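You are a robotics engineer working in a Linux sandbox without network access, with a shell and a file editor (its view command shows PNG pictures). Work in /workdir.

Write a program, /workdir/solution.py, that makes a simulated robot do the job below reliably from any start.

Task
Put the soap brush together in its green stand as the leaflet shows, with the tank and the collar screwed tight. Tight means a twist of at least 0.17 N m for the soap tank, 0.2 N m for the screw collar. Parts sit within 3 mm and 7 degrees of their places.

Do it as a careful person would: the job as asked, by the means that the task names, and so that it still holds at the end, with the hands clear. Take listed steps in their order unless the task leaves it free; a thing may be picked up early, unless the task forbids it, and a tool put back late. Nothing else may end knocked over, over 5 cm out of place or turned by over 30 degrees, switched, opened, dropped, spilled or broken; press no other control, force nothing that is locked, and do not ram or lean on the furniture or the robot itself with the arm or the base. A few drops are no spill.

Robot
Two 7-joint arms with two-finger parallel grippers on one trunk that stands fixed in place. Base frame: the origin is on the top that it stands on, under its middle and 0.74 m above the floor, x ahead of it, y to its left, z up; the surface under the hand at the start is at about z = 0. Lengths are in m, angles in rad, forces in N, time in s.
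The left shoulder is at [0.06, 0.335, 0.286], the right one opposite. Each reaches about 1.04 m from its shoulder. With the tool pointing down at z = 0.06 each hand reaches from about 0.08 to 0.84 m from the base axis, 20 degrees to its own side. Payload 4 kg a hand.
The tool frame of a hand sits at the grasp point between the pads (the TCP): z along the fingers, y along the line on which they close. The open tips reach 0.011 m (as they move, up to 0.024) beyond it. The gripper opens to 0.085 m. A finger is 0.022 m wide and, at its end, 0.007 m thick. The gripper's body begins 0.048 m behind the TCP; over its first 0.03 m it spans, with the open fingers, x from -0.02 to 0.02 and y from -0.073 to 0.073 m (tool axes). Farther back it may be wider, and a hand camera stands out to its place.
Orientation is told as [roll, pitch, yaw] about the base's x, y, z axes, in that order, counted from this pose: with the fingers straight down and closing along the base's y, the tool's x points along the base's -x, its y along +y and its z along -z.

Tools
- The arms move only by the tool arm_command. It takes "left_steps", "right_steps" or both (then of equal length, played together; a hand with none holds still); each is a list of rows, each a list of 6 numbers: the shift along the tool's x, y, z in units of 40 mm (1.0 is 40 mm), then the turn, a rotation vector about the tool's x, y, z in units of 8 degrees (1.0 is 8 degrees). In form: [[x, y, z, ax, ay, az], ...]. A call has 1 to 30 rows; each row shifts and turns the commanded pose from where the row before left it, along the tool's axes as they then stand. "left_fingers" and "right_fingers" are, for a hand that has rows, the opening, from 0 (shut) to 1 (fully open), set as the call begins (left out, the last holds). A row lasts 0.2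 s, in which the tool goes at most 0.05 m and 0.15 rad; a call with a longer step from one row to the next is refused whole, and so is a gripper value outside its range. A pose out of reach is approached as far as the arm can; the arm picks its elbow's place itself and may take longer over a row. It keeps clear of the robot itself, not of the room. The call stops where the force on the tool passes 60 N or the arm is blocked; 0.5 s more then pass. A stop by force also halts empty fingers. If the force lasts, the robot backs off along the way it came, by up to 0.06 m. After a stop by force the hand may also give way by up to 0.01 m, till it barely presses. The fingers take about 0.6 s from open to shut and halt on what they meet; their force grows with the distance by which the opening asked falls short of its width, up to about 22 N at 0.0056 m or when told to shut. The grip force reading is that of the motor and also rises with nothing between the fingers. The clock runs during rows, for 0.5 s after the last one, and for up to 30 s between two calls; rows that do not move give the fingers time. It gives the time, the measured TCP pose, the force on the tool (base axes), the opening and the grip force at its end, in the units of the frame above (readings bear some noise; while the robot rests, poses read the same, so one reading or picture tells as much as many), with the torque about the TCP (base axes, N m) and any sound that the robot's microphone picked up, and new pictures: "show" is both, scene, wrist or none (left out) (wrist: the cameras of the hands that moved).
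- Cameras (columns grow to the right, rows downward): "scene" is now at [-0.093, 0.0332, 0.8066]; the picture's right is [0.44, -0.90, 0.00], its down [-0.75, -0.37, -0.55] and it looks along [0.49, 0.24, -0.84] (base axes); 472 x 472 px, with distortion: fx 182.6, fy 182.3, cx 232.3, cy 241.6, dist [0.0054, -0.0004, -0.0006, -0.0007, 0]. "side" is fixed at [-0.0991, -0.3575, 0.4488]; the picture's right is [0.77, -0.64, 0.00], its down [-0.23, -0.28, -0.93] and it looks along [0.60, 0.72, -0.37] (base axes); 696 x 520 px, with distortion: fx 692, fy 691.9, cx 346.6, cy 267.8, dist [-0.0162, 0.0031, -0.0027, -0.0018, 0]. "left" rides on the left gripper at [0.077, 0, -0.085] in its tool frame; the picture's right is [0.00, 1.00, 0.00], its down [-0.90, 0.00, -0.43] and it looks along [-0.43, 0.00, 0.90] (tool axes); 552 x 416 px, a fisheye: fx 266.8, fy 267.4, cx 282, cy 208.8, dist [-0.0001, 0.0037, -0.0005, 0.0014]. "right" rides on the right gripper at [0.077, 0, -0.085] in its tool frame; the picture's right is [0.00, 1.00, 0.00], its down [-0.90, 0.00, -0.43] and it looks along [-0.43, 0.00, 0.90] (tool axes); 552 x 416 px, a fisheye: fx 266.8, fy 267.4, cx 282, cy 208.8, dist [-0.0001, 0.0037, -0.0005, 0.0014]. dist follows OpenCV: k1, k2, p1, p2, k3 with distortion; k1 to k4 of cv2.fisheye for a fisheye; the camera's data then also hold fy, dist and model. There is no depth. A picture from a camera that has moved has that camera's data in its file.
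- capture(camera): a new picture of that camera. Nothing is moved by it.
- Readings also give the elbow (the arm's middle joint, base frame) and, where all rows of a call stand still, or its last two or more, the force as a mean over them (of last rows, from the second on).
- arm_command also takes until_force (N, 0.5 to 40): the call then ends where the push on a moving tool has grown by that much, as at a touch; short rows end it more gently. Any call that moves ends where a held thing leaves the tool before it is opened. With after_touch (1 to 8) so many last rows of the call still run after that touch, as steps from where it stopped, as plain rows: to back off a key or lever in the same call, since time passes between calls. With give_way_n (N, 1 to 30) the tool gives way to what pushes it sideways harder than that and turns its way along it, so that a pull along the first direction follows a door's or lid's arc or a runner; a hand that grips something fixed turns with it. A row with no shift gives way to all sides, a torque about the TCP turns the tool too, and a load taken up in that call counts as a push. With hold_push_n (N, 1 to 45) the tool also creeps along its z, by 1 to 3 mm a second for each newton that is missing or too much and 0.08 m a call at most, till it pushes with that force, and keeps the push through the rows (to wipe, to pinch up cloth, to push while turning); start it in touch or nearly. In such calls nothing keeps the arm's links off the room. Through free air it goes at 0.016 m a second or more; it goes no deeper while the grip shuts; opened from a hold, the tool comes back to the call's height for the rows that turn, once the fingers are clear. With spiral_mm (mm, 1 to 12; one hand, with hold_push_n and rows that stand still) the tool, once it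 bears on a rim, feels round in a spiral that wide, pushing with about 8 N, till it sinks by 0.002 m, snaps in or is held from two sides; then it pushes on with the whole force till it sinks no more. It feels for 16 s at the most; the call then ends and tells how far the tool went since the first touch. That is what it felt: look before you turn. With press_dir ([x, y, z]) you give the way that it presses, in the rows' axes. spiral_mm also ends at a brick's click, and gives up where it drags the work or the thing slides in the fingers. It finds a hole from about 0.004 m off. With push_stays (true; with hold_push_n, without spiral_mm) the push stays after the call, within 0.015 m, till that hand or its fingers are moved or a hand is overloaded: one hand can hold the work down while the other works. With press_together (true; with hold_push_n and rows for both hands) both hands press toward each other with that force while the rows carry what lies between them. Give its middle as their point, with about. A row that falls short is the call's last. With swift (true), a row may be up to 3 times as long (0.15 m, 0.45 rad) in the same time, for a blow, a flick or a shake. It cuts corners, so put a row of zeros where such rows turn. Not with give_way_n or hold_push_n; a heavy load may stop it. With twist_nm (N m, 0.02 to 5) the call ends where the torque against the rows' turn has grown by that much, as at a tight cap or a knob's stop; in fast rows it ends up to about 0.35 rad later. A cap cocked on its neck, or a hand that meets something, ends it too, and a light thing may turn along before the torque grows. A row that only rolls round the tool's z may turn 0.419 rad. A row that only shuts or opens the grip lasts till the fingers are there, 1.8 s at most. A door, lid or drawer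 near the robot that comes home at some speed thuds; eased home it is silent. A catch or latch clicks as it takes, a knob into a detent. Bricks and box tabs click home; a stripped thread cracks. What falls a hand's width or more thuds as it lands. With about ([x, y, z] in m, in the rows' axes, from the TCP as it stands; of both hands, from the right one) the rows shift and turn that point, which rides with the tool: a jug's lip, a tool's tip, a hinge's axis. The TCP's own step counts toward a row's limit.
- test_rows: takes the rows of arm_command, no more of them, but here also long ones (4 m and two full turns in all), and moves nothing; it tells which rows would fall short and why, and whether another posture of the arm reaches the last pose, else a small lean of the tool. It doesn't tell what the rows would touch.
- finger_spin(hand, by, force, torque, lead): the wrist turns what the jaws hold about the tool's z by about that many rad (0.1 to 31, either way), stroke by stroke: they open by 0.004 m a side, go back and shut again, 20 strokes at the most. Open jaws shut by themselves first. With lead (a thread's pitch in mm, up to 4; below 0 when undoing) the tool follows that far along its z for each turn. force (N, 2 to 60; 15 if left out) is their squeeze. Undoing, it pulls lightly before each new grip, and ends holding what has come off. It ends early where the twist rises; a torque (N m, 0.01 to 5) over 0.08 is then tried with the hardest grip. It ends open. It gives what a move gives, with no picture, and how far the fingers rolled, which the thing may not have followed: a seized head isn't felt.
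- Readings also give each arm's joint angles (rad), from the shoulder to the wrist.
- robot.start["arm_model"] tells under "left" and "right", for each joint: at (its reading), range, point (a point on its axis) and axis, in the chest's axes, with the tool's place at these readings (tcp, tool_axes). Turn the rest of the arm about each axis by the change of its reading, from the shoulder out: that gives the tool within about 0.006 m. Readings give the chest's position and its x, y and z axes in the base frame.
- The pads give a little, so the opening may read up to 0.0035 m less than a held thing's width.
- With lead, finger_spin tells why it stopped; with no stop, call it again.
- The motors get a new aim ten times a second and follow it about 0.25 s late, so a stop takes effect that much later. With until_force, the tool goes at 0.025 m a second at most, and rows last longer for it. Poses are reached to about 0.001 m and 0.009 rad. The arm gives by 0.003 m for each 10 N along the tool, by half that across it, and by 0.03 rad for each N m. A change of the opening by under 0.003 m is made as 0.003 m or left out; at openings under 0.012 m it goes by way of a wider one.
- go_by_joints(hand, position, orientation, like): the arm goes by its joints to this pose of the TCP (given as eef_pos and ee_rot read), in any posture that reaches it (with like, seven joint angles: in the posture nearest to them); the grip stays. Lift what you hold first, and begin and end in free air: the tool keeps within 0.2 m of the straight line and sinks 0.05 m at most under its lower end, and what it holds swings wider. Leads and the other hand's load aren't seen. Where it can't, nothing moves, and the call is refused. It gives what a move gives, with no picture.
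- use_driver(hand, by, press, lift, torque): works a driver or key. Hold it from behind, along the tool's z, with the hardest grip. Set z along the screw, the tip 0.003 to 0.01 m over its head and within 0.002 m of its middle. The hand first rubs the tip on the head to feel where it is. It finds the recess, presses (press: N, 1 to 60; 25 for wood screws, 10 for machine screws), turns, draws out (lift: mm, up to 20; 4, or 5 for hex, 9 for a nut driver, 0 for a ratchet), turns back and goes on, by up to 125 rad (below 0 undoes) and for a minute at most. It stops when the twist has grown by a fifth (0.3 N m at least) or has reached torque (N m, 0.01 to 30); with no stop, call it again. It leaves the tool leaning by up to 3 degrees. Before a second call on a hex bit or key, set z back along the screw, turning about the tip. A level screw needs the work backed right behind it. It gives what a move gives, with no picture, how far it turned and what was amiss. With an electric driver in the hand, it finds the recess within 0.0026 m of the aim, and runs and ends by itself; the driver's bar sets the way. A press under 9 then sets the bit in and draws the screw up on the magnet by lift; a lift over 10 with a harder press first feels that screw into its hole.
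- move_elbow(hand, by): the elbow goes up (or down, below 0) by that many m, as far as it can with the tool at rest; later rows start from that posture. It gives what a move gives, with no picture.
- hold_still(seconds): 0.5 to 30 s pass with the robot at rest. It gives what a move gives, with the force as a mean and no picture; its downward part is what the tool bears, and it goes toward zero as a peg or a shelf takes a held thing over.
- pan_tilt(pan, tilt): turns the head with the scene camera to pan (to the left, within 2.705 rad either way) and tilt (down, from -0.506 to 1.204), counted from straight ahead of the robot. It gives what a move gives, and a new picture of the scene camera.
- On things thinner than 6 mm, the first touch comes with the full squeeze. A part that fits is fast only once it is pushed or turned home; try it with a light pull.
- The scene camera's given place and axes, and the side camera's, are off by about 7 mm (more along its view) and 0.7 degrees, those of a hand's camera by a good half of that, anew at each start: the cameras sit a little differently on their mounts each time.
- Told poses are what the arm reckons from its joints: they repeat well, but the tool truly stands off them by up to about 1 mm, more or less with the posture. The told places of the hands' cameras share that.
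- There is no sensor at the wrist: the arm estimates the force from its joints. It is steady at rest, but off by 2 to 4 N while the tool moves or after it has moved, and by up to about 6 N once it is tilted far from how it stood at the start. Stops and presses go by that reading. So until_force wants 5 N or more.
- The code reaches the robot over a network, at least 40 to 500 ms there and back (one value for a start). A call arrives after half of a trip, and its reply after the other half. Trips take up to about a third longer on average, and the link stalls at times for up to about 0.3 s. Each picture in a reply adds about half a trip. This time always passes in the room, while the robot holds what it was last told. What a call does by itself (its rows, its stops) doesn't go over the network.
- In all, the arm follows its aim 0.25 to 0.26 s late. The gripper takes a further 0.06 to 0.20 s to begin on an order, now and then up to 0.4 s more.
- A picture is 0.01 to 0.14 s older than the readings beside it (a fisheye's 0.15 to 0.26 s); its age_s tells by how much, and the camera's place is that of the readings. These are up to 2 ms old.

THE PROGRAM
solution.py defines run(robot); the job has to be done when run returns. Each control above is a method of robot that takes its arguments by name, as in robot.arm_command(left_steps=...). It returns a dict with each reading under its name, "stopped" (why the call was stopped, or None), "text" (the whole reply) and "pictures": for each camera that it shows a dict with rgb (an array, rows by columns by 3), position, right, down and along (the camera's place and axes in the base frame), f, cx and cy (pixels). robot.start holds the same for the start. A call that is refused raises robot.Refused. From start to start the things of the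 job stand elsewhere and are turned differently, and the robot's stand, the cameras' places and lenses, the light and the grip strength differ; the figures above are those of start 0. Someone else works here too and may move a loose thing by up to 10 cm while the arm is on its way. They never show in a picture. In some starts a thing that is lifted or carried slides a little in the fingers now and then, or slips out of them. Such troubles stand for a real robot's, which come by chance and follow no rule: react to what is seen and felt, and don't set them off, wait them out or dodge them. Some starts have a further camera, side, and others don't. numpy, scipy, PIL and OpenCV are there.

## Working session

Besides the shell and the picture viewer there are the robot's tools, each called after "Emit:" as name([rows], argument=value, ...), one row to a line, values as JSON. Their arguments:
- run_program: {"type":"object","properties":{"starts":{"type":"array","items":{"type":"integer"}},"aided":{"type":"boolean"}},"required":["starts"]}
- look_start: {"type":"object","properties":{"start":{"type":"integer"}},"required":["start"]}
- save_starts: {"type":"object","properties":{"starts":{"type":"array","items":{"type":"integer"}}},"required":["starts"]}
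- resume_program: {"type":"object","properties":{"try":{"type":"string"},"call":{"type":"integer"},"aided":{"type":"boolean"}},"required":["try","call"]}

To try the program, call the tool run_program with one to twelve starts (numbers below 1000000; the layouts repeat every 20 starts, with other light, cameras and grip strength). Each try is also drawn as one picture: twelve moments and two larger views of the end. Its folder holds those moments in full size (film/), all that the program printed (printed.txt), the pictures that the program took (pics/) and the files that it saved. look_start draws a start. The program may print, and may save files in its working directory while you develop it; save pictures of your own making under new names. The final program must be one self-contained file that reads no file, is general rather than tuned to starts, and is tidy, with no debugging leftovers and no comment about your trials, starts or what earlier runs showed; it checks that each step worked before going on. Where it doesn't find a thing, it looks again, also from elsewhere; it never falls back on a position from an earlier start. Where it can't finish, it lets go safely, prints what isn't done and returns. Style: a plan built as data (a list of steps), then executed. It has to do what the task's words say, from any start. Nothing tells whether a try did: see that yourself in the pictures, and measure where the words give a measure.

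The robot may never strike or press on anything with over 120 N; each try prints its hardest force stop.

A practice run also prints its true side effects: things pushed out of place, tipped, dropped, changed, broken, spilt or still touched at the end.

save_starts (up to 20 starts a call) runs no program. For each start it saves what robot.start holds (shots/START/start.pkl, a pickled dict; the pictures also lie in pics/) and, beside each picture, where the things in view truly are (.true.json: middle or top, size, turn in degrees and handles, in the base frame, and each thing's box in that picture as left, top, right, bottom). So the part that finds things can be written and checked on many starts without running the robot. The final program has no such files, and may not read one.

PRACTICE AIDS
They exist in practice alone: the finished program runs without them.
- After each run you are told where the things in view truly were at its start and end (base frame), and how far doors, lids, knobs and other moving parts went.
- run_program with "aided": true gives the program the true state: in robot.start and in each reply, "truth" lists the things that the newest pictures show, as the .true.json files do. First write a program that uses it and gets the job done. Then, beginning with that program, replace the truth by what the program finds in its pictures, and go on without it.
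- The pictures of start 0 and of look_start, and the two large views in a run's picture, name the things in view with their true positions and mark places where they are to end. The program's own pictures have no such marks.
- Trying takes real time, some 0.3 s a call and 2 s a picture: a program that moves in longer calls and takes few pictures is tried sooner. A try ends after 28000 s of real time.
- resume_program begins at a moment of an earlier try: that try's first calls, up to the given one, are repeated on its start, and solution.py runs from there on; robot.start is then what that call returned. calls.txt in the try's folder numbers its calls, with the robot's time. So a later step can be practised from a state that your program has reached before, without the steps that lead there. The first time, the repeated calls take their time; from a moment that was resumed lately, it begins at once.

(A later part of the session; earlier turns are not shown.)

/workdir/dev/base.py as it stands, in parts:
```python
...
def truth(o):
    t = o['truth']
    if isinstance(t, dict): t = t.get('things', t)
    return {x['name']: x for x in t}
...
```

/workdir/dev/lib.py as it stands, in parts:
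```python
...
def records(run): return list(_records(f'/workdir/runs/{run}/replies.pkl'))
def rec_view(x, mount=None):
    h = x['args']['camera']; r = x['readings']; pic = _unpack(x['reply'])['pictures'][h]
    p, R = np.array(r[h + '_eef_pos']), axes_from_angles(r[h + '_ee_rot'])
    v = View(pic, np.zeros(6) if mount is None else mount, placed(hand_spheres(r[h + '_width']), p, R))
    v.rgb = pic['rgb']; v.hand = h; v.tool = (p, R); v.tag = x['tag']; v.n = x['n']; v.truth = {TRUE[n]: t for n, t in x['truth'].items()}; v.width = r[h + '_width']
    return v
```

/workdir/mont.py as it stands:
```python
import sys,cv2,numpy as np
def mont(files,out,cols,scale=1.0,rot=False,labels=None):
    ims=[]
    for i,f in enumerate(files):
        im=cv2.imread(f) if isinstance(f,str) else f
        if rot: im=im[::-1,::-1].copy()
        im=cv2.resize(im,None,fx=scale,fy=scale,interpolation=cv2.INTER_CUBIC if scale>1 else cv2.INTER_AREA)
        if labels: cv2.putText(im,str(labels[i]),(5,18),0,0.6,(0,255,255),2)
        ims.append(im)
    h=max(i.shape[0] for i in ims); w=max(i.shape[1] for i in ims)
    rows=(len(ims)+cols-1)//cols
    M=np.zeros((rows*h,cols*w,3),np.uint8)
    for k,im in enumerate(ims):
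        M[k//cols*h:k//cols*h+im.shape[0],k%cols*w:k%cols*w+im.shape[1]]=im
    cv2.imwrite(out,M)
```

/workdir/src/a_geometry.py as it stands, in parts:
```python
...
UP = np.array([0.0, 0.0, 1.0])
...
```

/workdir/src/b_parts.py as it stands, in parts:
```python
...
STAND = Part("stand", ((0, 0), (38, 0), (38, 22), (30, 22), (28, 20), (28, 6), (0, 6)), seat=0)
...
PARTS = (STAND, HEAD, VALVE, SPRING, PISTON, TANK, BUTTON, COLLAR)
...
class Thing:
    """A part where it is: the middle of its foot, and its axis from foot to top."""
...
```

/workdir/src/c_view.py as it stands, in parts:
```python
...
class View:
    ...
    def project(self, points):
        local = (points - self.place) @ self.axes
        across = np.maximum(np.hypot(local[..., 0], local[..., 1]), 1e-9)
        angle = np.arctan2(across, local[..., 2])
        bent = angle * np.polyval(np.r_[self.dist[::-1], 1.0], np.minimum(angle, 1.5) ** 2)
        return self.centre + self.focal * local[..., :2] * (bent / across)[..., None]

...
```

```bash
cd /workdir && cat src/c_view.py src/e_motion.py
```

```text
# ---------------------------------------------------------------- pictures

class View:
    """A picture of a hand's camera. `mount` corrects the told place: a shift and a turn in the camera's axes."""

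    def __init__(self, picture, mount, body):
        self.told_place = np.array(picture["position"], float)
        self.told_axes = Rotation.from_matrix(
            np.column_stack([picture["right"], picture["down"], picture["along"]])).as_matrix()
        self.focal = np.array([picture["f"], picture.get("fy", picture["f"])])
        self.centre = np.array([picture["cx"], picture["cy"]])
        self.dist = np.array(picture["dist"][:4])
        self.body = body
        self.remount(mount)
        red, green, blue = np.moveaxis(np.log(cv2.GaussianBlur(
            picture["rgb"].astype(np.float32), (0, 0), 0.7) + 6), 2, 0)
        self.colour = np.dstack([(red + green + blue) / 3, red - blue, green - (red + blue) / 2])
        self.size = np.array(self.colour.shape[1::-1])
        rows, columns = np.indices(self.colour.shape[:2])
        rim = np.hypot(columns - self.centre[0], rows - self.centre[1]) > 1.05 * self.focal[0]
        self.usable = ~(rim | self.covered(body))

    def remount(self, mount):
        self.place = self.told_place + self.told_axes @ mount[:3]
        self.axes = self.told_axes @ Rotation.from_rotvec(mount[3:]).as_matrix()

    def project(self, points):
        local = (points - self.place) @ self.axes
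        across = np.maximum(np.hypot(local[..., 0], local[..., 1]), 1e-9)
        angle = np.arctan2(across, local[..., 2])
        bent = angle * np.polyval(np.r_[self.dist[::-1], 1.0], np.minimum(angle, 1.5) ** 2)
        return self.centre + self.focal * local[..., :2] * (bent / across)[..., None]

    def covered(self, spheres):
        """The pixels behind these spheres."""
        mask = np.zeros(self.colour.shape[:2], np.uint8)
        for *centre, radius in spheres:
            offset = centre - self.place
            reach = np.linalg.norm(offset)
            if reach > 1.3 * radius and offset @ self.axes[:, 2] > 0.2 * reach:
                ring = across_axis(offset / reach, np.arange(16) * math.pi / 8) * radius
                cv2.fillConvexPoly(mask, np.round(self.project(centre + ring)).astype(np.int32), 1)
        return mask > 0

    def silhouette(self, thing, margin):
        """The pixels behind a part's enclosing cylinder."""
        ring = across_axis(thing.axis, np.arange(16) * math.pi / 8) * (thing.part.radius + margin)
        corners = np.vstack([thing.foot + ring, thing.foot + thing.axis * (thing.part.height + margin) + ring])
        mask = np.zeros(self.colour.shape[:2], np.uint8)
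        cv2.fillConvexPoly(mask, cv2.convexHull(np.round(self.project(corners)).astype(np.int32)), 1)
        return mask > 0

    def flag(self, mask, pixels):
        """A mask's value at pixels; False outside the picture."""
        index = np.round(pixels).astype(int)
        inside = ((index >= 0) & (index < self.size)).all(axis=-1)
        index = np.clip(index, 0, self.size - 1)
        return inside & mask[index[..., 1], index[..., 0]]

    def sample(self, image, pixels):
        flat = pixels.reshape(len(pixels), -1, 2).astype(np.float32)
        values = cv2.remap(image, flat, None, cv2.INTER_LINEAR, borderMode=cv2.BORDER_REPLICATE)
        return values.reshape(pixels.shape[:-1] + image.shape[2:])


def table_grid(x_range, y_range, step):
    x, y = np.meshgrid(np.arange(*x_range, step), np.arange(*y_range, step), indexing="ij")
    return np.dstack([x, y, np.zeros_like(x)])


def table_tint(view):
    """Warmth and greenness of the table top in this picture."""
    pixels = view.project(table_grid((0.12, 0.48), (-0.08, 0.4), 0.01))
    return np.median(view.sample(view.colour, pixels)[view.flag(view.usable, pixels)], axis=0)[1:]


def disc(radius):
    return cv2.getStructuringElement(cv2.MORPH_ELLIPSE, (2 * radius + 1, 2 * radius + 1))


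def bare_table(view, things):
    """The pixels that surely show the table top, or one of these things on it."""
    warmth, greenness = np.moveaxis(cv2.GaussianBlur(view.colour[..., 1:], (0, 0), 1.0) - table_tint(view), 2, 0)
    bare = (warmth > -0.09) & (warmth < 0.25) & (np.abs(greenness) < 0.045)
    for thing in things:
        bare |= view.silhouette(thing, 0.008)
    bare = cv2.morphologyEx((bare & view.usable).astype(np.uint8), cv2.MORPH_OPEN, disc(8))
    return cv2.erode(bare, disc(2)) > 0


class Room:
    """What stands on the table apart from the parts: a height for each cell, up to the lowest free line of sight."""

    CELL, TALLEST = 0.008, 0.28
    X, Y = (-0.2, 0.9), (-0.7, 0.8)

    def __init__(self, views, things):
        ground = table_grid(self.X, self.Y, self.CELL)
        heights = np.full(ground.shape[:2], self.TALLEST)
        for view in views:
            bare = bare_table(view, things)
            for z in np.arange(0, self.TALLEST, self.CELL):
                free = view.flag(bare, view.project(ground + z * UP))
                heights[free] = np.minimum(heights[free], z)
        self.heights = ndimage.grey_closing(ndimage.grey_opening(heights, size=2), size=3)
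        solid = self.heights[:, :, None] > np.arange(self.CELL / 2, self.TALLEST + 0.16, self.CELL)
        self.field = (ndimage.distance_transform_edt(~solid) - ndimage.distance_transform_edt(solid)) * self.CELL
        self.field -= np.sign(self.field) * self.CELL / 2

    def distance(self, points):
        index = (points - [self.X[0], self.Y[0], self.CELL / 2]) / self.CELL
        return ndimage.map_coordinates(self.field, index.T, order=1, mode="nearest")


# ---------------------------------------------------------------- motion

ROW_SHIFT, ROW_TURN = 0.04, math.radians(8)
STILL = [0.0] * 6
PARKED = {"left": ((0.33, 0.64, 0.34), 1.4), "right": ((0.33, -0.48, 0.34), -1.4)}


class Rig:
    """The robot, its latest readings, and what is known of the table."""

    def __init__(self, robot):
        self.robot, self.readings = robot, robot.start
        self.arms = [Arm(self, hand) for hand in HANDS]
        self.room, self.things = None, {}
        head = np.array(robot.start["pictures"]["scene"]["position"])
        self.mast = np.array([(*(head * t), 0.045) for t in np.linspace(0, 1, 16)])

    def other(self, arm):
        return self.arms[1 - self.arms.index(arm)]

    def clearance(self, spheres, ignore=()):
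        """The least gap between these spheres and the room, the mast or a part."""
        gaps = [thing.distance(spheres[:, :3]) for part, thing in self.things.items() if part not in ignore]
        gaps.append(self.room.distance(spheres[:, :3]) if self.room else spheres[:, 2] - Room.TALLEST)
        return min((np.min(gaps, axis=0) - spheres[:, 3]).min(), gap_between(spheres, self.mast))


class Arm:
    def __init__(self, rig, hand):
        self.rig, self.hand = rig, hand
        self.kinematics = Kinematics(rig.robot.start, hand)
        self.mount = np.zeros(6)
        self.load = None        # the held part as a Thing in the tool frame
        self.aim = (self.position, self.axes)

    def reading(self, name):
        return np.array(self.rig.readings[f"{self.hand}_{name}"], float)

    position = property(lambda self: self.reading("eef_pos"))
    axes = property(lambda self: axes_from_angles(self.reading("ee_rot")))
    joints = property(lambda self: self.reading("joint angles"))
    width = property(lambda self: float(self.reading("width")))

    def spheres(self, posture, opening=None):
        """The forearm, the hand and its load at a posture."""
        tcp, axes, joints, _ = self.kinematics.forward(posture)
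        hand = hand_spheres(self.width if opening is None else opening)
        if self.load:
            hand = np.vstack([hand, self.load.spheres()])
        return np.vstack([link_spheres(joints, tcp), placed(hand, tcp, axes)])

    def look(self):
        picture = self.rig.robot.capture(camera=self.hand)["pictures"][self.hand]
        return View(picture, self.mount, placed(hand_spheres(self.width), self.position, self.axes))

    def command(self, rows, opening=None, **options):
        """Plays rows, 30 to a call; returns why they were stopped, or None."""
        if opening is not None:
            options[f"{self.hand}_fingers"] = float(np.clip(opening / FULL_OPENING, 0, 1))
        for first in range(0, len(rows), 30):
            options[f"{self.hand}_steps"] = np.array(rows[first:first + 30], float).tolist()
            self.rig.readings = self.rig.robot.arm_command(**options)
            if self.rig.readings["stopped"]:
                break
        return self.rig.readings["stopped"]

    def set_opening(self, opening):
        self.command([STILL] * 2, opening)
        return self.width

    def slide(self, position, axes=None, step=0.04, turn_step=0.13, **options):
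        """A straight move with a steady turn from the pose last commanded; returns why it was stopped, or None."""
        start, start_axes = self.aim
        axes = start_axes if axes is None else axes
        shift, turn = start_axes.T @ (position - start), Rotation.from_matrix(start_axes.T @ axes).as_rotvec()
        count = max(1, math.ceil(np.linalg.norm(shift) / step), math.ceil(np.linalg.norm(turn) / turn_step))
        rows = [np.r_[Rotation.from_rotvec(-turn * k / count).apply(shift) / ROW_SHIFT, turn / ROW_TURN] / count
                for k in range(count)]
        stopped = self.command(rows, **options)
        self.aim = (position, axes)
        if stopped:
            way = unit(position - start)
            self.aim = (start + way * (way @ (self.position - start)), self.axes if turn @ turn > 1e-3 else axes)
        if np.linalg.norm(self.aim[0] - self.position) > 0.008:
            self.aim = (self.position, self.axes)
        return stopped

    def rise(self, by, **options):
        return self.slide(self.aim[0] + by * UP, **options)

    def wiggle(self, radius, press):
        """Goes once round a small circle, aimed this much lower than the tool stands."""
        position, axes = self.aim
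        circle = [radius * level(angle) - press * UP for angle in np.arange(7) * math.pi / 3]
        shifts = np.diff([np.zeros(3), *circle, -press * UP], axis=0)
        self.command([np.r_[axes.T @ shift / ROW_SHIFT, 0, 0, 0] for shift in shifts])
        self.aim = (position - press * UP, axes)

    def raised(self, posture, height):
        """A like posture with the tool at that height, drawn in or out as far as the reach asks."""
        tcp, axes, _, _ = self.kinematics.forward(posture)
        if tcp[2] >= height:
            return posture
        outward = at(tcp - self.kinematics.shoulder, 0)
        toward_middle = unit(outward) * np.sign(0.45 - np.linalg.norm(outward))
        for give in (0, 0.05, 0.1, 0.15):
            lifted = self.kinematics.refine(at(tcp, height) + give * toward_middle, axes, posture)
            if lifted is not None and self.kinematics.margin(lifted) > 0.03 and abs(lifted - posture).max() < 1.5:
                return lifted
        return posture

    def route(self, goal):
        """Postures on the way to the goal: the lowest way that keeps clear of everything."""
        other = self.rig.other(self)
        other_arm = other.spheres(other.joints)

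        def gap(posture):
            spheres = self.spheres(posture)
            return min(self.rig.clearance(spheres), gap_between(spheres, other_arm),
                       (spheres[:, 2] - spheres[:, 3]).min())

        start = self.joints
        enough = min(0.02, gap(start) - 0.003, gap(goal) - 0.003)
        ways = []
        for height in (0.0, 0.13, 0.17, 0.22, 0.28, 0.34, 0.42):
            stops = [start, self.raised(start, height), self.raised(goal, height), goal]
            least = min(gap(q) for a, b in zip(stops, stops[1:]) for q in steps_between(a, b, 0.04, 0.25))
            ways.append((least, stops))
            if least >= enough:
                return stops
        least, stops = max(ways, key=lambda way: way[0])
        if least < min(enough, 0.005):
            raise Trouble(f"no clear way for the {self.hand} arm")
        return stops

    def travel(self, goal):
        """Goes to a posture in short hops of the joints; returns why it was stopped, or None."""
        stops = self.route(goal)
        for a, b in zip(stops, stops[1:]):
            for posture in steps_between(a, b, 0.7, 3.2) if abs(b - a).max() > 0.002 else ():
                tcp, axes, _, _ = self.kinematics.forward(posture)
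                self.rig.readings = self.rig.robot.go_by_joints(
                    hand=self.hand, position=tcp.tolist(), orientation=angles_from_axes(axes).tolist(),
                    like=posture.tolist())
                if self.rig.readings["stopped"]:
                    self.aim = (self.position, self.axes)
                    return self.rig.readings["stopped"]
                self.aim = (tcp, axes)
        return None

    def go(self, position, axes):
        postures = self.kinematics.postures(np.array(position, float), axes)
        if not postures:
            raise Trouble(f"a place is out of the {self.hand} hand's reach")
        return self.travel(postures[0])

    def park(self):
        position, heading = PARKED[self.hand]
        if np.linalg.norm(self.position - position) > 0.02:
            self.go(position, tool_axes(heading))


def steps_between(start, goal, step, roll_step):
    """Postures after the start, up to the goal."""
    change = np.abs(goal - start)
    count = max(1, math.ceil(change[:6].max() / step), math.ceil(change[6] / roll_step))
    return np.linspace(start, goal, count + 1)[1:]
```

```bash
cd /workdir && cat src/f_plans.py dev/job_aided.py dev/recorder.py dev/lib.py
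```

```text
# ---------------------------------------------------------------- choosing grasps

HEADINGS = np.arange(24) * math.pi / 12
TILTS = (0.0, 0.2, -0.2, 0.35, -0.35)
AMPLE = 0.015           # a gap that needs no bettering
LOOK_BACK = 0.04        # with a part in hand the camera looks from this far aside
HOLDER_TILT, HOLDER_TIPS, HOLDER_REACH = 1.187, 0.0245, 0.012
STROKE = 0.9


def open_for(part):
    return min(FULL_OPENING, part.width * MM + 0.026)


def grip_pose(part, foot, heading, tilt=0.0):
    """Where the tool holds a standing part."""
    axes = tool_axes(heading, tilt)
    contact = min(0.007, (part.height - part.tips * MM) / 2)
    height = part.tips * MM + 0.011 * abs(math.sin(tilt)) + contact * math.cos(tilt)
    return foot + height * UP - (tip_reach(part.width * MM) - contact) * axes[:, 2], axes


def holder_pose(xy, heading):
    """Where the tool holds the seated bristle head from the side, just over the stand's rim."""
    axes = tool_axes(heading, HOLDER_TILT)
    corner = at(xy, HOLDER_TIPS) + HOLDER_REACH * level(heading)
    return corner + 0.011 * axes[:, 0] - tip_reach(HEAD.width * MM) * axes[:, 2], axes


def follow(arm, poses, branch=0):
    """Like postures for a run of poses; None if one of them is out of reach."""
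    first = arm.kinematics.postures(*poses[0])
    postures = first[branch:branch + 1]
    for pose in poses[1:] if postures else ():
        posture = arm.kinematics.refine(*pose, postures[-1])
        if posture is None or arm.kinematics.margin(posture) < 0.05:
            return None
        postures.append(posture)
    return postures or None


def ways(arm, poses_for, opening, ignore):
    """(merit, heading, wrist roll) for each heading at which the arm can take a run of poses."""
    found = []
    for heading in HEADINGS:
        postures = follow(arm, poses_for(heading))
        if postures:
            gap = min(arm.rig.clearance(arm.spheres(q, opening), ignore) for q in postures)
            margin = min(arm.kinematics.margin(q) for q in postures)
            found.append((min(gap, AMPLE) + 0.05 * min(gap, 0.04) + 0.002 * min(margin, 0.5), heading, postures[0][6]))
    return found


SURVEY = [("left", (0.33, 0.36, 0.32), 1.9), ("left", *PARKED["left"]),
          ("right", (0.25, 0.05, 0.30), 2.9), ("right", (0.33, 0.10, 0.30), 1.57), ("right", (0.585, -0.12, 0.35), 0.0),
          ("right", (0.32, -0.05, 0.30), -0.9), ("right", *PARKED["right"]),
          ("left", (0.585, 0.36, 0.35), 0.0), ("left", (0.585, 0.10, 0.35), 0.0), ("left", (0.33, 0.17, 0.30), -1.57)]

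class Job:
    def __init__(s, robot):
        s.R = robot; s.rig = Rig(robot); s.stack = [STAND]
    def look(s, arm, tag):
        s.R.tag = tag; v = arm.look(); s.update(); return v
    def update(s):
        for n, x in s.R.truth.items():
            p = TRUE[n]
            if any(a.load and a.load.part is p for a in s.rig.arms): s.rig.things.pop(p, None)
            else: s.rig.things[p] = standing(p, x['centre'], x['centre'][2] - p.height / 2 if p in s.stack else 0)
    def true(s, part): return [x for n, x in s.R.truth.items() if TRUE[n] is part][0]
    def top(s): return max(s.rig.things[p].foot[2] + p.height for p in s.stack)
    def survey(s):
        arms = dict(zip(HANDS, s.rig.arms)); views = []
        for arm in s.rig.arms: arm.slide(at(arm.position, max(arm.position[2], 0.32)))
        for hand, p, h in SURVEY:
            arms[hand].go(p, tool_axes(h)); views.append(s.look(arms[hand], 'survey'))
        s.rig.room = Room(views, s.rig.things.values())
    def pick_poses(s, part, h, tilt):
        p, R = grip_pose(part, s.rig.things[part].foot, h, tilt)
        return [(p + (part.height - part.tips * MM + 0.06) * UP, R), (p + 0.03 * UP, R), (p, R)]
    def place_poses(s, part, h, tilt, xy=None):
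        xy = s.rig.things[s.stack[min(1, len(s.stack) - 1)]].foot if xy is None else xy
        p, R = grip_pose(part, at(xy, 0), h, tilt)
        return [(p + (s.top() + 0.03) * UP - LOOK_BACK * level(h), R), (p + (s.top() + 0.012) * UP, R), (p + (part.seat + part.thread) * MM * UP, R)]
    def choose(s, part):
        found = []
        for tilt in TILTS:
            for arm in s.rig.arms:
                A = ways(arm, lambda h: s.pick_poses(part, h, tilt), open_for(part), [part])
                B = A and ways(arm, lambda h: s.place_poses(part, h, tilt), open_for(part), s.stack + [part])
                bonus = (0.002 if np.linalg.norm(arm.position - PARKED[arm.hand][0]) > 0.05 else 0) - 0.02 * abs(tilt)
                found += [(min(a[0], b[0]) + bonus - 0.0005 * (abs(a[2] - arm.joints[6]) + 2 * abs(a[2] - b[2])), arm.hand, tilt, a, b) for a in A for b in B]
            if found and max(found)[0] > AMPLE - 0.002: break
        if not found: raise Trouble('no grasp for ' + part.name)
        s.R.note('CHOOSE', part.name, max(found)[1:3], np.round(max(found)[3:], 3).tolist())
        _, hand, tilt, a, b = max(found)
        return s.rig.arms[HANDS.index(hand)], tilt, a[1], b[1]
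    def fit(s, part):
        for attempt in range(5):
            arm, tilt, h0, h1 = s.choose(part)
            s.rig.other(arm).park()
            foot = s.rig.things[part].foot
            arm.set_opening(open_for(part))
            arm.go(*s.pick_poses(part, h0, tilt)[0])
            s.look(arm, 'hover ' + part.name)
            if np.linalg.norm(s.rig.things[part].foot - foot) > 0.008: s.R.note('MOVED at hover', part.name); continue
            p, R = s.pick_poses(part, h0, tilt)[-1]
            arm.slide(p + (part.height - part.tips * MM + 0.012) * UP, R)
            s.look(arm, 'close ' + part.name)
            if np.linalg.norm(s.rig.things[part].foot - foot) > 0.008:
                s.R.note('MOVED at close', part.name); arm.slide(p + 0.1 * UP); continue
            if arm.slide(p, R, until_force=8): s.R.note('BLOCKED', part.name); arm.slide(p + 0.1 * UP); s.look(arm, 'blocked ' + part.name); continue
            w = arm.set_opening(0.0185 if part.soft else 0)
            if abs(w - part.width * MM) > 0.004:
                s.R.note('MISSED', part.name); s.look(arm, 'missed ' + part.name); arm.set_opening(open_for(part)); arm.slide(p + 0.1 * UP); s.look(arm, 'after ' + part.name); continue
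            thing = s.rig.things.pop(part)
            arm.load = Thing(part, arm.axes.T @ (thing.foot - arm.position), arm.axes.T @ UP)
            def inhand(tag):
                s.look(arm, tag + ' ' + part.name); x = s.true(part)
                d = arm.axes.T @ (np.array(x['centre']) - arm.position) - arm.load.middle
                s.R.note('INHAND', tag, part.name, np.round(d * 1000, 1), x['tilt'], arm.width)
                if np.linalg.norm(d) > 0.02: raise Trouble('dropped %s %s %s' % (part.name, tag, x))
                return d
            inhand('gripped')
            arm.slide(p + 0.075 * UP); inhand('lifted')
            arm.go(*s.place_poses(part, h1, tilt)[0]); inhand('aside')
            poses = s.place_poses(part, h1, tilt)
            arm.slide(*poses[1]); d = inhand('over')
            if np.linalg.norm(d) > 0.0018: s.R.note('SLID', part.name)
            p, R = s.place_poses(part, h1, tilt)[2]
            if np.linalg.norm(d) > 0.0018: p = p - R @ d; arm.slide(at(p, arm.position[2]), R)
            out = []
            for r in (1, 1.5, 2.5, 3.5, 3.5, 0):
                arm.slide(p - 0.003 * UP, R, step=0.0025, until_force=6)
                z = arm.position[2]; out.append(round(float(z - p[2]) * 1000, 1))
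                if z - p[2] < 0.0017 or not r: break
                arm.wiggle(r * MM, 0.0025); out.append(('w', round(float(arm.position[2] - z) * 1000, 1)))
                if z - arm.position[2] < 0.0015: arm.rise(0.004)
            s.R.note('SEAT', part.name, out)
            inhand('seated')
            arm.set_opening(min(FULL_OPENING, part.width * MM + 0.016)); arm.load = None; s.stack.append(part)
            arm.slide(at(arm.position, 0) + poses[0][0][2] * UP + (0.02 + part.height / 2) * UP)
            s.look(arm, 'after ' + part.name)
            x = s.true(part); s.R.note('RESULT', part.name, x)
            if abs(x['centre'][2] - part.height / 2 - (part.seat + part.thread) * MM) > 0.002 or x['tilt'] > 6: raise Trouble('not seated %s' % x)
            return
        raise Trouble('gave up ' + part.name)
    def holder_poses(s, xy, h):
        p, R = holder_pose(xy, h); back = p - 0.02 * level(h)
        return [(back + (s.top() + 0.01) * UP, R), (back + 0.04 * UP, R), (back, R), (p, R)]
    def turner_pose(s, part, xy, h, sunk):
        tips = 66 * MM if part is TANK else (part.seat + part.thread + part.tips) * MM - sunk
        return at(xy, tips + tip_reach(part.width * MM)), tool_axes(h)
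    def screw_plan(s, part):
        xy = s.rig.things[HEAD].foot; found = []
        for holder in s.rig.arms:
            turner = s.rig.other(holder)
            for h in np.arange(36) * math.pi / 18:
                p, _ = s.turner_pose(part, xy, h, 0)
                T = follow(turner, [(p + 0.08 * UP, tool_axes(h + STROKE / 2))] + [(p, tool_axes(h + k * STROKE / 2)) for k in (1, 0, -1)])
                for branch in (0, 1) if T else ():
                    H = follow(holder, s.holder_poses(xy, h), branch)
                    if not H: continue
                    a = min(s.rig.clearance(holder.spheres(q, FULL_OPENING), s.stack) for q in H)
                    b = min(s.rig.clearance(turner.spheres(q, 0.07), s.stack) for q in T)
                    A, B = holder.spheres(H[-1]), turner.spheres(T[2])
                    c = min(gap_between(A[:10], B), gap_between(A, B[:10]))
                    m = min(holder.kinematics.margin(q) for q in H)
                    found.append((min(a, b, c, 0.03) + 0.01 * min(m, 0.4) - 0.001 * np.abs(H[0] - holder.joints)[[4, 6]].max(), holder.hand, round(h, 3), branch, round(a, 3), round(b, 3), round(c, 3), round(m, 2), H[0].round(2).tolist(), H, T))
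        found.sort(key=lambda f: -f[0])
        for f in found[:4]: s.R.note('SCREWPLAN', *f[:9])
        if not found or found[0][0] < 0.003: raise Trouble('no screw plan')
        return found[0]
    def screw(s, part):
        f = s.screw_plan(part); holder = s.rig.arms[HANDS.index(f[1])]; turner = s.rig.other(holder); h = f[2]; H, T = f[9:]
        turner.park(); holder.set_opening(FULL_OPENING); holder.travel(H[0])
        s.look(holder, 'holder over ' + part.name)
        xy = s.rig.things[HEAD].foot; poses = s.holder_poses(xy, h)
        holder.slide(*poses[0]); a = holder.slide(*poses[2], until_force=8); s.look(holder, 'holder down ' + part.name); b = holder.slide(*poses[3], until_force=8)
        if a or b: raise Trouble('holder blocked')
        holder.set_opening(0); s.look(holder, 'holder grip ' + part.name)
        opening = part.width * MM + 0.012
        turner.set_opening(opening + 0.008); turner.travel(T[0]); s.look(turner, 'turner over ' + part.name)
        xy = s.rig.things[part].foot; total = 0
        p, R = s.turner_pose(part, xy, h + STROKE / 2, 0)
        turner.slide(p + 0.04 * UP, R)
        if turner.slide(p, R, until_force=8): raise Trouble('turner blocked')
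        for stroke in range(24):
            turner.slide(*s.turner_pose(part, xy, h + STROKE / 2, min(part.thread * MM, total / 2 / math.pi * PITCH)))
            turner.set_opening(0); R0 = turner.axes
            stop = turner.slide(turner.aim[0] - 0.001 * UP, tool_axes(h - STROKE / 2), turn_step=0.075, twist_nm=0.25)
            got = Rotation.from_matrix(R0.T @ turner.axes).as_rotvec()[2]
            tight = False
            if stop:
                s.R.note('TWIST', turner.reading('torque'), holder.reading('torque'))
                if STROKE - got > 0.1:
                    tight = turner.slide(turner.aim[0], tool_axes(h + STROKE / 2 - min(STROKE, got + 0.45)), turn_step=0.015, twist_nm=0.3)
                    s.R.note('TWIST2', turner.reading('torque'), holder.reading('torque'))
                    got = Rotation.from_matrix(R0.T @ turner.axes).as_rotvec()[2]
            total += got; s.R.note('STROKE', stroke, round(math.degrees(total)))
            turner.set_opening(opening)
            if stroke % 5 == 0 or tight: s.look(holder, 'holder stroke ' + part.name)
            if tight: break
        turner.slide(turner.position + 0.08 * UP); s.look(turner, 'turner after ' + part.name); turner.park()
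        holder.set_opening(FULL_OPENING); holder.slide(*poses[2]); holder.slide(*poses[0]); s.look(holder, 'holder after ' + part.name); holder.park()
        s.R.note('SCREWED', part.name, round(math.degrees(total)), s.true(part))

def run(robot):
    R = Recorder(robot); job = Job(R)
    try:
        job.survey()
        for part in PARTS[1:]:
            job.fit(part)
            if part.thread: job.screw(part)
        print('done')
    except (Trouble, robot.Refused) as e:
        print('TROUBLE', str(e)[:150]); R.note('TROUBLE', e)
        for arm in job.rig.arms: job.look(arm, 'trouble')


# ---- development only: records calls and pictures, and replays them on a resume
import pickle, time as _time, os as _os
TRUE = dict(zip(["brush stand","bristle head","soap valve","pump spring","pump piston","soap tank","pump button","screw collar"], PARTS))
def _pack(o):
    return {**o, 'pictures': {c: {**p, 'rgb': cv2.imencode('.png', p['rgb'])[1].tobytes()} for c, p in (o.get('pictures') or {}).items()}}
def _unpack(o):
    return {**o, 'pictures': {c: {**p, 'rgb': cv2.imdecode(np.frombuffer(p['rgb'], np.uint8), -1)} for c, p in o['pictures'].items()}}
def _records(path):
    with open(path, 'rb') as f:
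        while True:
            try: yield pickle.load(f)
            except EOFError: return
class Recorder:
    def __init__(s, robot, replay=None):
        s.r = robot; s.start = robot.start; s.Refused = robot.Refused; s.n = 0; s.t0 = _time.time()
        s.log = open('log.txt', 'w', buffering=1); s.out = open('replies.pkl', 'wb'); s.truth = {}; s.tag = ''; s.seen = {}; s.old = []
        if replay or s.start.get('time_s') != 0:
            run, call = replay or open('/workdir/dev/resume.txt').read().split()
            s.old = [x for x in _records('/workdir/runs/%s/replies.pkl' % run) if x['n'] <= int(call)]
            s.start = _unpack(s.old.pop(0)['reply'])
        s.last = s.start; s.note_truth(s.start)
        pickle.dump(dict(n=0, name='start', reply=_pack(s.start)), s.out)
    def note(s, *a): print(*a, file=s.log)
    def note_truth(s, o):
        for x in o.get('truth') or []:
            if x['name'] in TRUE: s.truth[x['name']] = x
    def changes(s):
        out = []
        for n, x in s.truth.items():
            now = (*[round(v * 1000) for v in x['centre']], round(x['yaw']), x['tilt'])
            if s.seen.get(n) != now: out.append('%s%s' % (n.split()[1], str(now).replace(' ', ''))); s.seen[n] = now
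        return ' '.join(out)
    def __getattr__(s, name):
        def call(**k):
            s.n += 1
            try:
                if s.old:
                    x = s.old.pop(0); assert x['name'] == name, ('replay differs', s.n, name, x['name'])
                    if x['reply'] is None: raise s.Refused('replayed')
                    o = _unpack(x['reply'])
                else: o = getattr(s.r, name)(**k)
            except s.Refused as e:
                pickle.dump(dict(n=s.n, name=name, args=k, reply=None), s.out); s.note(s.n, name, 'REFUSED', e); raise
            s.note_truth(o)
            if 'time_s' in o: s.last = o
            pickle.dump(dict(n=s.n, name=name, args=k, tag=s.tag, reply=_pack(o), truth=dict(s.truth), readings={a: b for a, b in s.last.items() if a.startswith(HANDS)}), s.out); s.out.flush()
            if name == 'capture': s.note(s.n, 'PIC', k['camera'], s.tag, 'wall %.0f' % (_time.time() - s.t0), s.changes())
            elif 'time_s' in o:
                h = k.get('hand') or ('left' if 'left_steps' in k else 'right')
                opts = ' '.join('%s=%.3g' % (a.split('_')[-1], b) for a, b in k.items() if isinstance(b, (int, float)))
                extra = [l for l in o['text'].split('\n') if l and not l.startswith(('stopped', 'left_', 'right_', 'chest', 'head', 'time', 'left joints', 'right joints'))]
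                s.note(s.n, 't%.0f' % o['time_s'], name[:3], h[0], len(k.get(h + '_steps', ())), opts, *np.round(np.array(o[h + '_eef_pos']) * 1000, 1), 'r', *o[h + '_ee_rot'], 'F', *o[h + '_wrist_force'], 'Tz', o[h + '_torque'][2], 'w', o[h + '_width'], o[h + '_finger_force'], 'q3', o[h + '_joint angles'][2], ('STOP ' + o['stopped'][8:].split('; the commanded')[0].replace('the force on the tool changed by as much as was asked', 'force')) if o['stopped'] else '', extra or '', s.changes())
            return o
        return call
import glob, pickle, sys, os
sys.path.insert(0, '/workdir')
from mont import mont
for f in sorted(glob.glob('/workdir/src/[a-z]_*.py')):
    exec(compile(open(f).read(), f, 'exec'))
TRUE = dict(zip(["brush stand","bristle head","soap valve","pump spring","pump piston","soap tank","pump button","screw collar"], PARTS))
def true_things(t):
    return {TRUE[x['name']]: standing(TRUE[x['name']], x['centre'], x['foot_top_z'][0]) for x in (t or []) if x['name'] in TRUE}
def survey_views(s):
    S = pickle.load(open(f'/workdir/runs/020_start{s}/survey.pkl', 'rb'))
    V = []; T = {}
    for x in S:
        T.update(true_things(x['truth']))
        if x['hand'] == 'scene': continue
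        v = View(x['pic'], np.zeros(6), placed(hand_spheres(0.085), np.array(x['pos']), axes_from_angles(x['rot'])))
        v.rgb = x['pic']['rgb']; v.hand = x['hand']; V.append(v)
    return V, T
SS = [0,1,2,4,5,7,8,10,12,14,15,17]
def height_picture(room, things):
    im = cv2.applyColorMap((room.heights / 0.28 * 255).astype(np.uint8), cv2.COLORMAP_TURBO)
    im = cv2.resize(im, None, fx=3, fy=3, interpolation=cv2.INTER_NEAREST)
    for t in things:
        cv2.circle(im, (int((t.foot[1] - room.Y[0]) / room.CELL * 3 + 1.5), int((t.foot[0] - room.X[0]) / room.CELL * 3 + 1.5)), int(t.part.radius / room.CELL * 3), (255, 255, 255), 1)
    return im[::-1, ::-1].copy()
exec(open('/workdir/dev/recorder.py').read())
def records(run): return list(_records(f'/workdir/runs/{run}/replies.pkl'))
def rec_view(x, mount=None):
    h = x['args']['camera']; r = x['readings']; pic = _unpack(x['reply'])['pictures'][h]
    p, R = np.array(r[h + '_eef_pos']), axes_from_angles(r[h + '_ee_rot'])
    v = View(pic, np.zeros(6) if mount is None else mount, placed(hand_spheres(r[h + '_width']), p, R))
    v.rgb = pic['rgb']; v.hand = h; v.tool = (p, R); v.tag = x['tag']; v.n = x['n']; v.truth = {TRUE[n]: t for n, t in x['truth'].items()}; v.width = r[h + '_width']
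    return v
```

```bash
cd /workdir && cat mont.py && python3 - <<'E'
exec(open('dev/lib.py').read())
R=records('026_start3')
for x in R:
    if x['name']=='capture': print(x['n'],x['args']['camera'],x['tag'],end=' | ')
print(R[5]['truth'] if 'truth' in R[5] else None)
E
```

```text
import sys,cv2,numpy as np
def mont(files,out,cols,scale=1.0,rot=False,labels=None):
    ims=[]
    for i,f in enumerate(files):
        im=cv2.imread(f) if isinstance(f,str) else f
        if rot: im=im[::-1,::-1].copy()
        im=cv2.resize(im,None,fx=scale,fy=scale,interpolation=cv2.INTER_CUBIC if scale>1 else cv2.INTER_AREA)
        if labels: cv2.putText(im,str(labels[i]),(5,18),0,0.6,(0,255,255),2)
        ims.append(im)
    h=max(i.shape[0] for i in ims); w=max(i.shape[1] for i in ims)
    rows=(len(ims)+cols-1)//cols
    M=np.zeros((rows*h,cols*w,3),np.uint8)
    for k,im in enumerate(ims):
        M[k//cols*h:k//cols*h+im.shape[0],k%cols*w:k%cols*w+im.shape[1]]=im
    cv2.imwrite(out,M)
5 left survey | 8 left survey | 10 right survey | 12 right survey | 14 right survey | 17 right survey | 20 right survey | 23 left survey | 25 left survey | 28 left survey | 31 left hover bristle head | 33 left close bristle head | 36 left gripped bristle head | 38 left lifted bristle head | 40 left aside bristle head | 42 left over bristle head | 44 left seated bristle head | 47 left after bristle head | 50 left hover soap valve | 52 left close soap valve | 55 left gripped soap valve | 57 left lifted soap valve | 59 left aside soap valve | 61 left over soap valve | 63 left seated soap valve | 66 left after soap valve | 69 left hover pump spring | 71 left close pump spring | 74 left gripped pump spring | 76 left lifted pump spring | 78 left aside pump spring | 80 left over pump spring | 82 left seated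 pump spring | 85 left after pump spring | 92 right hover pump piston | 94 right close pump piston | 97 right gripped pump piston | 99 right lifted pump piston | 101 right aside pump piston | 103 right over pump piston | 106 right seated pump piston | 109 right after pump piston | 112 right hover soap tank | 114 right close soap tank | 117 right gripped soap tank | 119 right lifted soap tank | 121 right aside soap tank | 123 right over soap tank | 125 right seated soap tank | 128 right after soap tank | 137 right holder over soap tank | 140 right holder down soap tank | 143 right holder grip soap tank | 148 left turner over soap tank | 157 right holder stroke soap tank | 180 right holder stroke soap tank | 202 right holder stroke soap tank | 222 right holder stroke soap tank | 224 left turner after soap tank | 231 right holder after soap tank | 240 right hover pump button | 242 right close pump button | 245 right gripped pump button | 247 right lifted pump button | 249 right aside pump button | 251 right over pump button | 253 right seated pump button | 256 right after pump button | 260 right hover screw collar | 262 right close screw collar | 265 right gripped screw collar | 267 right lifted screw collar | 269 right aside screw collar | 271 right over screw collar | 273 right seated screw collar | 276 right after screw collar | 285 right holder over screw collar | 288 right holder down screw collar | 291 right holder grip screw collar | 296 left turner over screw collar | 303 right holder stroke screw collar | 326 right holder stroke screw collar | 347 right holder stroke screw collar | 367 right holder stroke screw collar | 369 left turner after screw collar | 376 right holder after screw collar | {'brush stand': {'name': 'brush stand', 'centre': [0.364, 0.137, 0.011],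 'size': [0.076, 0.076, 0.022], 'yaw': 129.0, 'tilt': 0, 'foot_top_z': [0.0, 0.022]}, 'bristle head': {'name': 'bristle head', 'centre': [0.482, 0.302, 0.019], 'size': [0.054, 0.054, 0.038], 'yaw': 69.0, 'tilt': 0, 'foot_top_z': [0.0, 0.038]}, 'soap valve': {'name': 'soap valve', 'centre': [0.367, 0.303, 0.013], 'size': [0.015, 0.015, 0.025], 'yaw': -83.0, 'tilt': 0, 'foot_top_z': [0.0, 0.025]}, 'pump spring': {'name': 'pump spring', 'centre': [0.269, 0.08, 0.013], 'size': [0.014, 0.014, 0.026], 'yaw': -114.0, 'tilt': 0, 'foot_top_z': [0.0, 0.026]}, 'pump piston': {'name': 'pump piston', 'centre': [0.243, 0.19, 0.014], 'size': [0.019, 0.019, 0.028], 'yaw': -60.0, 'tilt': 0, 'foot_top_z': [0.0, 0.028]}, 'pump button': {'name': 'pump button', 'centre': [0.443, -0.129, 0.01], 'size': [0.033, 0.033, 0.02], 'yaw': -62.0, 'tilt': 0, 'foot_top_z': [0.0, 0.02]}, 'soap tank': {'name': 'soap tank', 'centre': [0.271, 0.006, 0.026], 'size': [0.052, 0.052, 0.052], 'yaw': 73.0, 'tilt': 0, 'foot_top_z': [0.0, 0.052]}, 'screw collar': {'name': 'screw collar', 'centre': [0.491, 0.196, 0.007], 'size': [0.044, 0.044, 0.014], 'yaw': 78.0, 'tilt': 0, 'foot_top_z': [0.0, 0.014]}}
```

View /workdir/start0/pics/000_side.png

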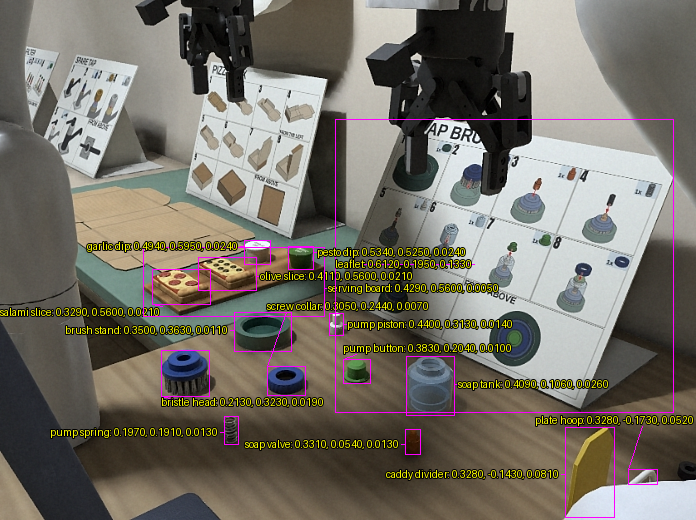

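```bash
cd /workdir && cat >> dev/lib.py <<'E'
def true_thing(part, x):
    return Thing(part, np.array(x['centre']) - UP * part.height / 2, UP)
def crop(v, point, half, scale, draw=None):
    c = np.round(v.project(np.array(point))).astype(int)
    im = cv2.copyMakeBorder(v.rgb[..., ::-1].copy(), 400, 400, 400, 400, cv2.BORDER_CONSTANT)
    c = np.clip(c, -200, 700)
    im = im[c[1] + 400 - half:c[1] + 400 + half, c[0] + 400 - half:c[0] + 400 + half]
    im = cv2.resize(im, None, fx=scale, fy=scale, interpolation=cv2.INTER_CUBIC)
    for pts, col in draw or ():
        for p in (pts - c + half + 0.5) * scale - 0.5:
            cv2.circle(im, (int(round(p[0])), int(round(p[1]))), 1, col, -1)
    return im
E
python3 - <<'E'
exec(open('dev/lib.py').read())
R=records('026_start3')
ims=[]
for x in R:
    if x['name']=='capture' and x['tag'].startswith('close'):
        v=rec_view(x); p=[q for q in PARTS if x['tag'].endswith(q.name)][0]
        t=true_thing(p,v.truth[p]); h=int(max(p.radius,p.height/2)*1.5*267/np.linalg.norm(t.middle-v.place))
        ims.append(crop(v,t.middle,h,220/h))
    if x['name']=='capture' and x['tag']=='aside bristle head':
        v=rec_view(x); t=true_thing(STAND,v.truth[STAND]); ims.append(crop(v,t.middle,110,2))
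mont(ims,'m.png',4)
E
```

```text
(no output)
```

View /workdir/m.png

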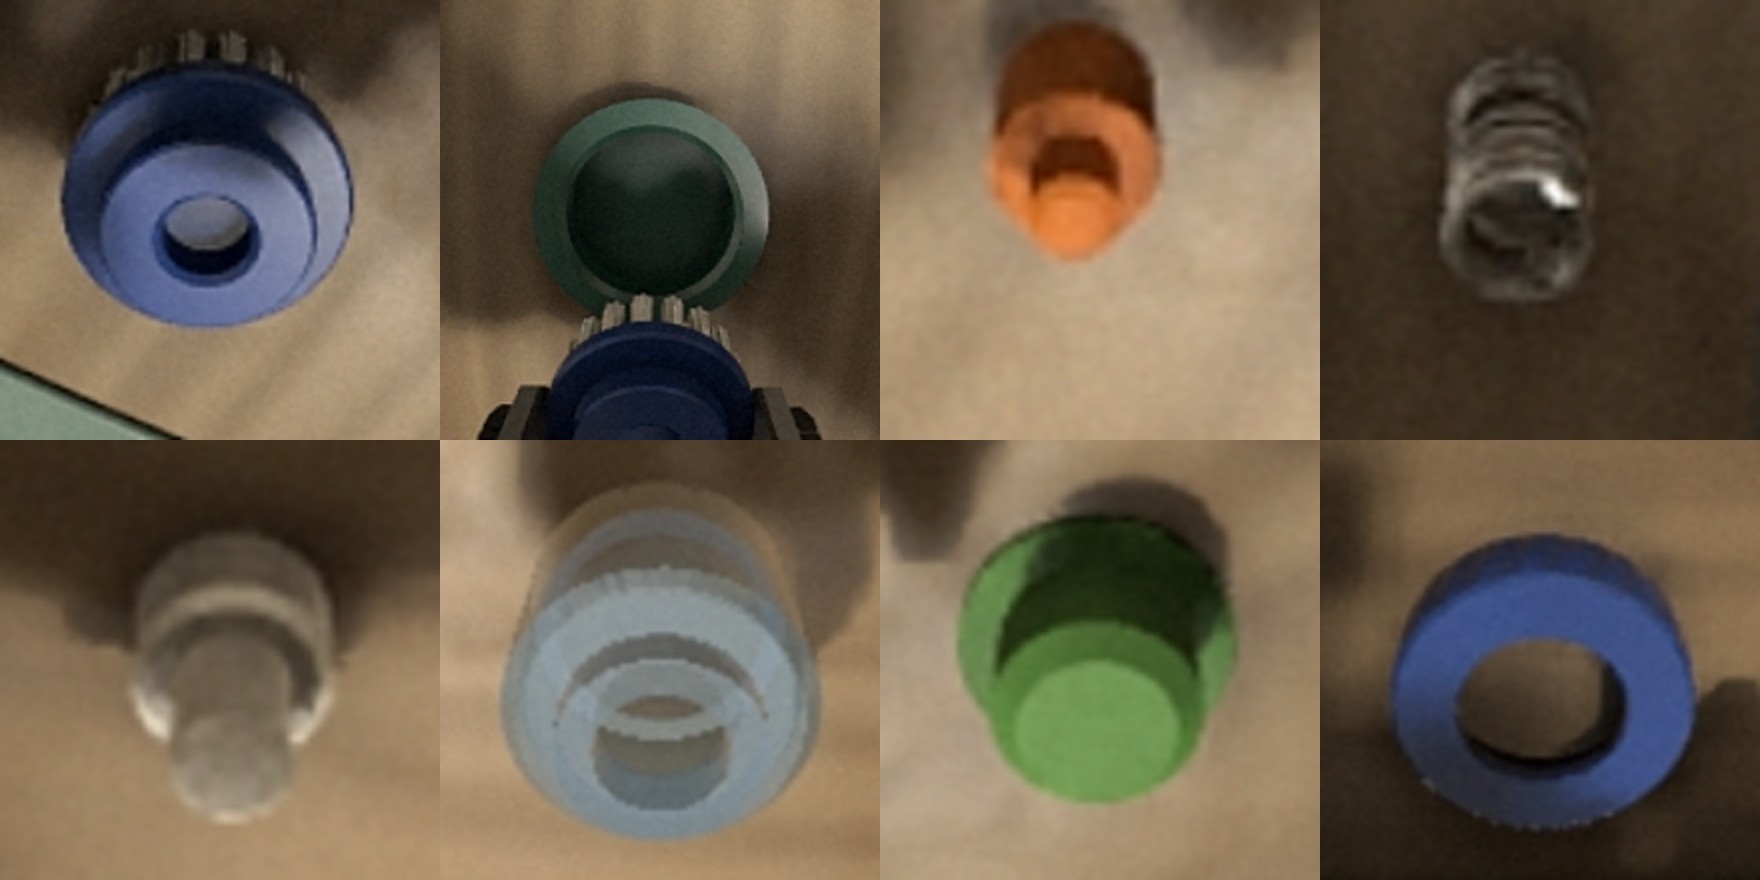

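```bash
cd /workdir && python3 - <<'E'
exec(open('dev/lib.py').read())
R=records('026_start3')
ims=[];L=[]
for tag in ('aside','over','after'):
  for x in R:
    if x['name']=='capture' and x['tag'].startswith(tag):
        v=rec_view(x)
        ims.append(v.rgb[90:370,172:392,::-1].copy()); L.append(tag)
mont(ims,'m.png',7,scale=1.2,labels=L)
E
```

```text
(no output)
```

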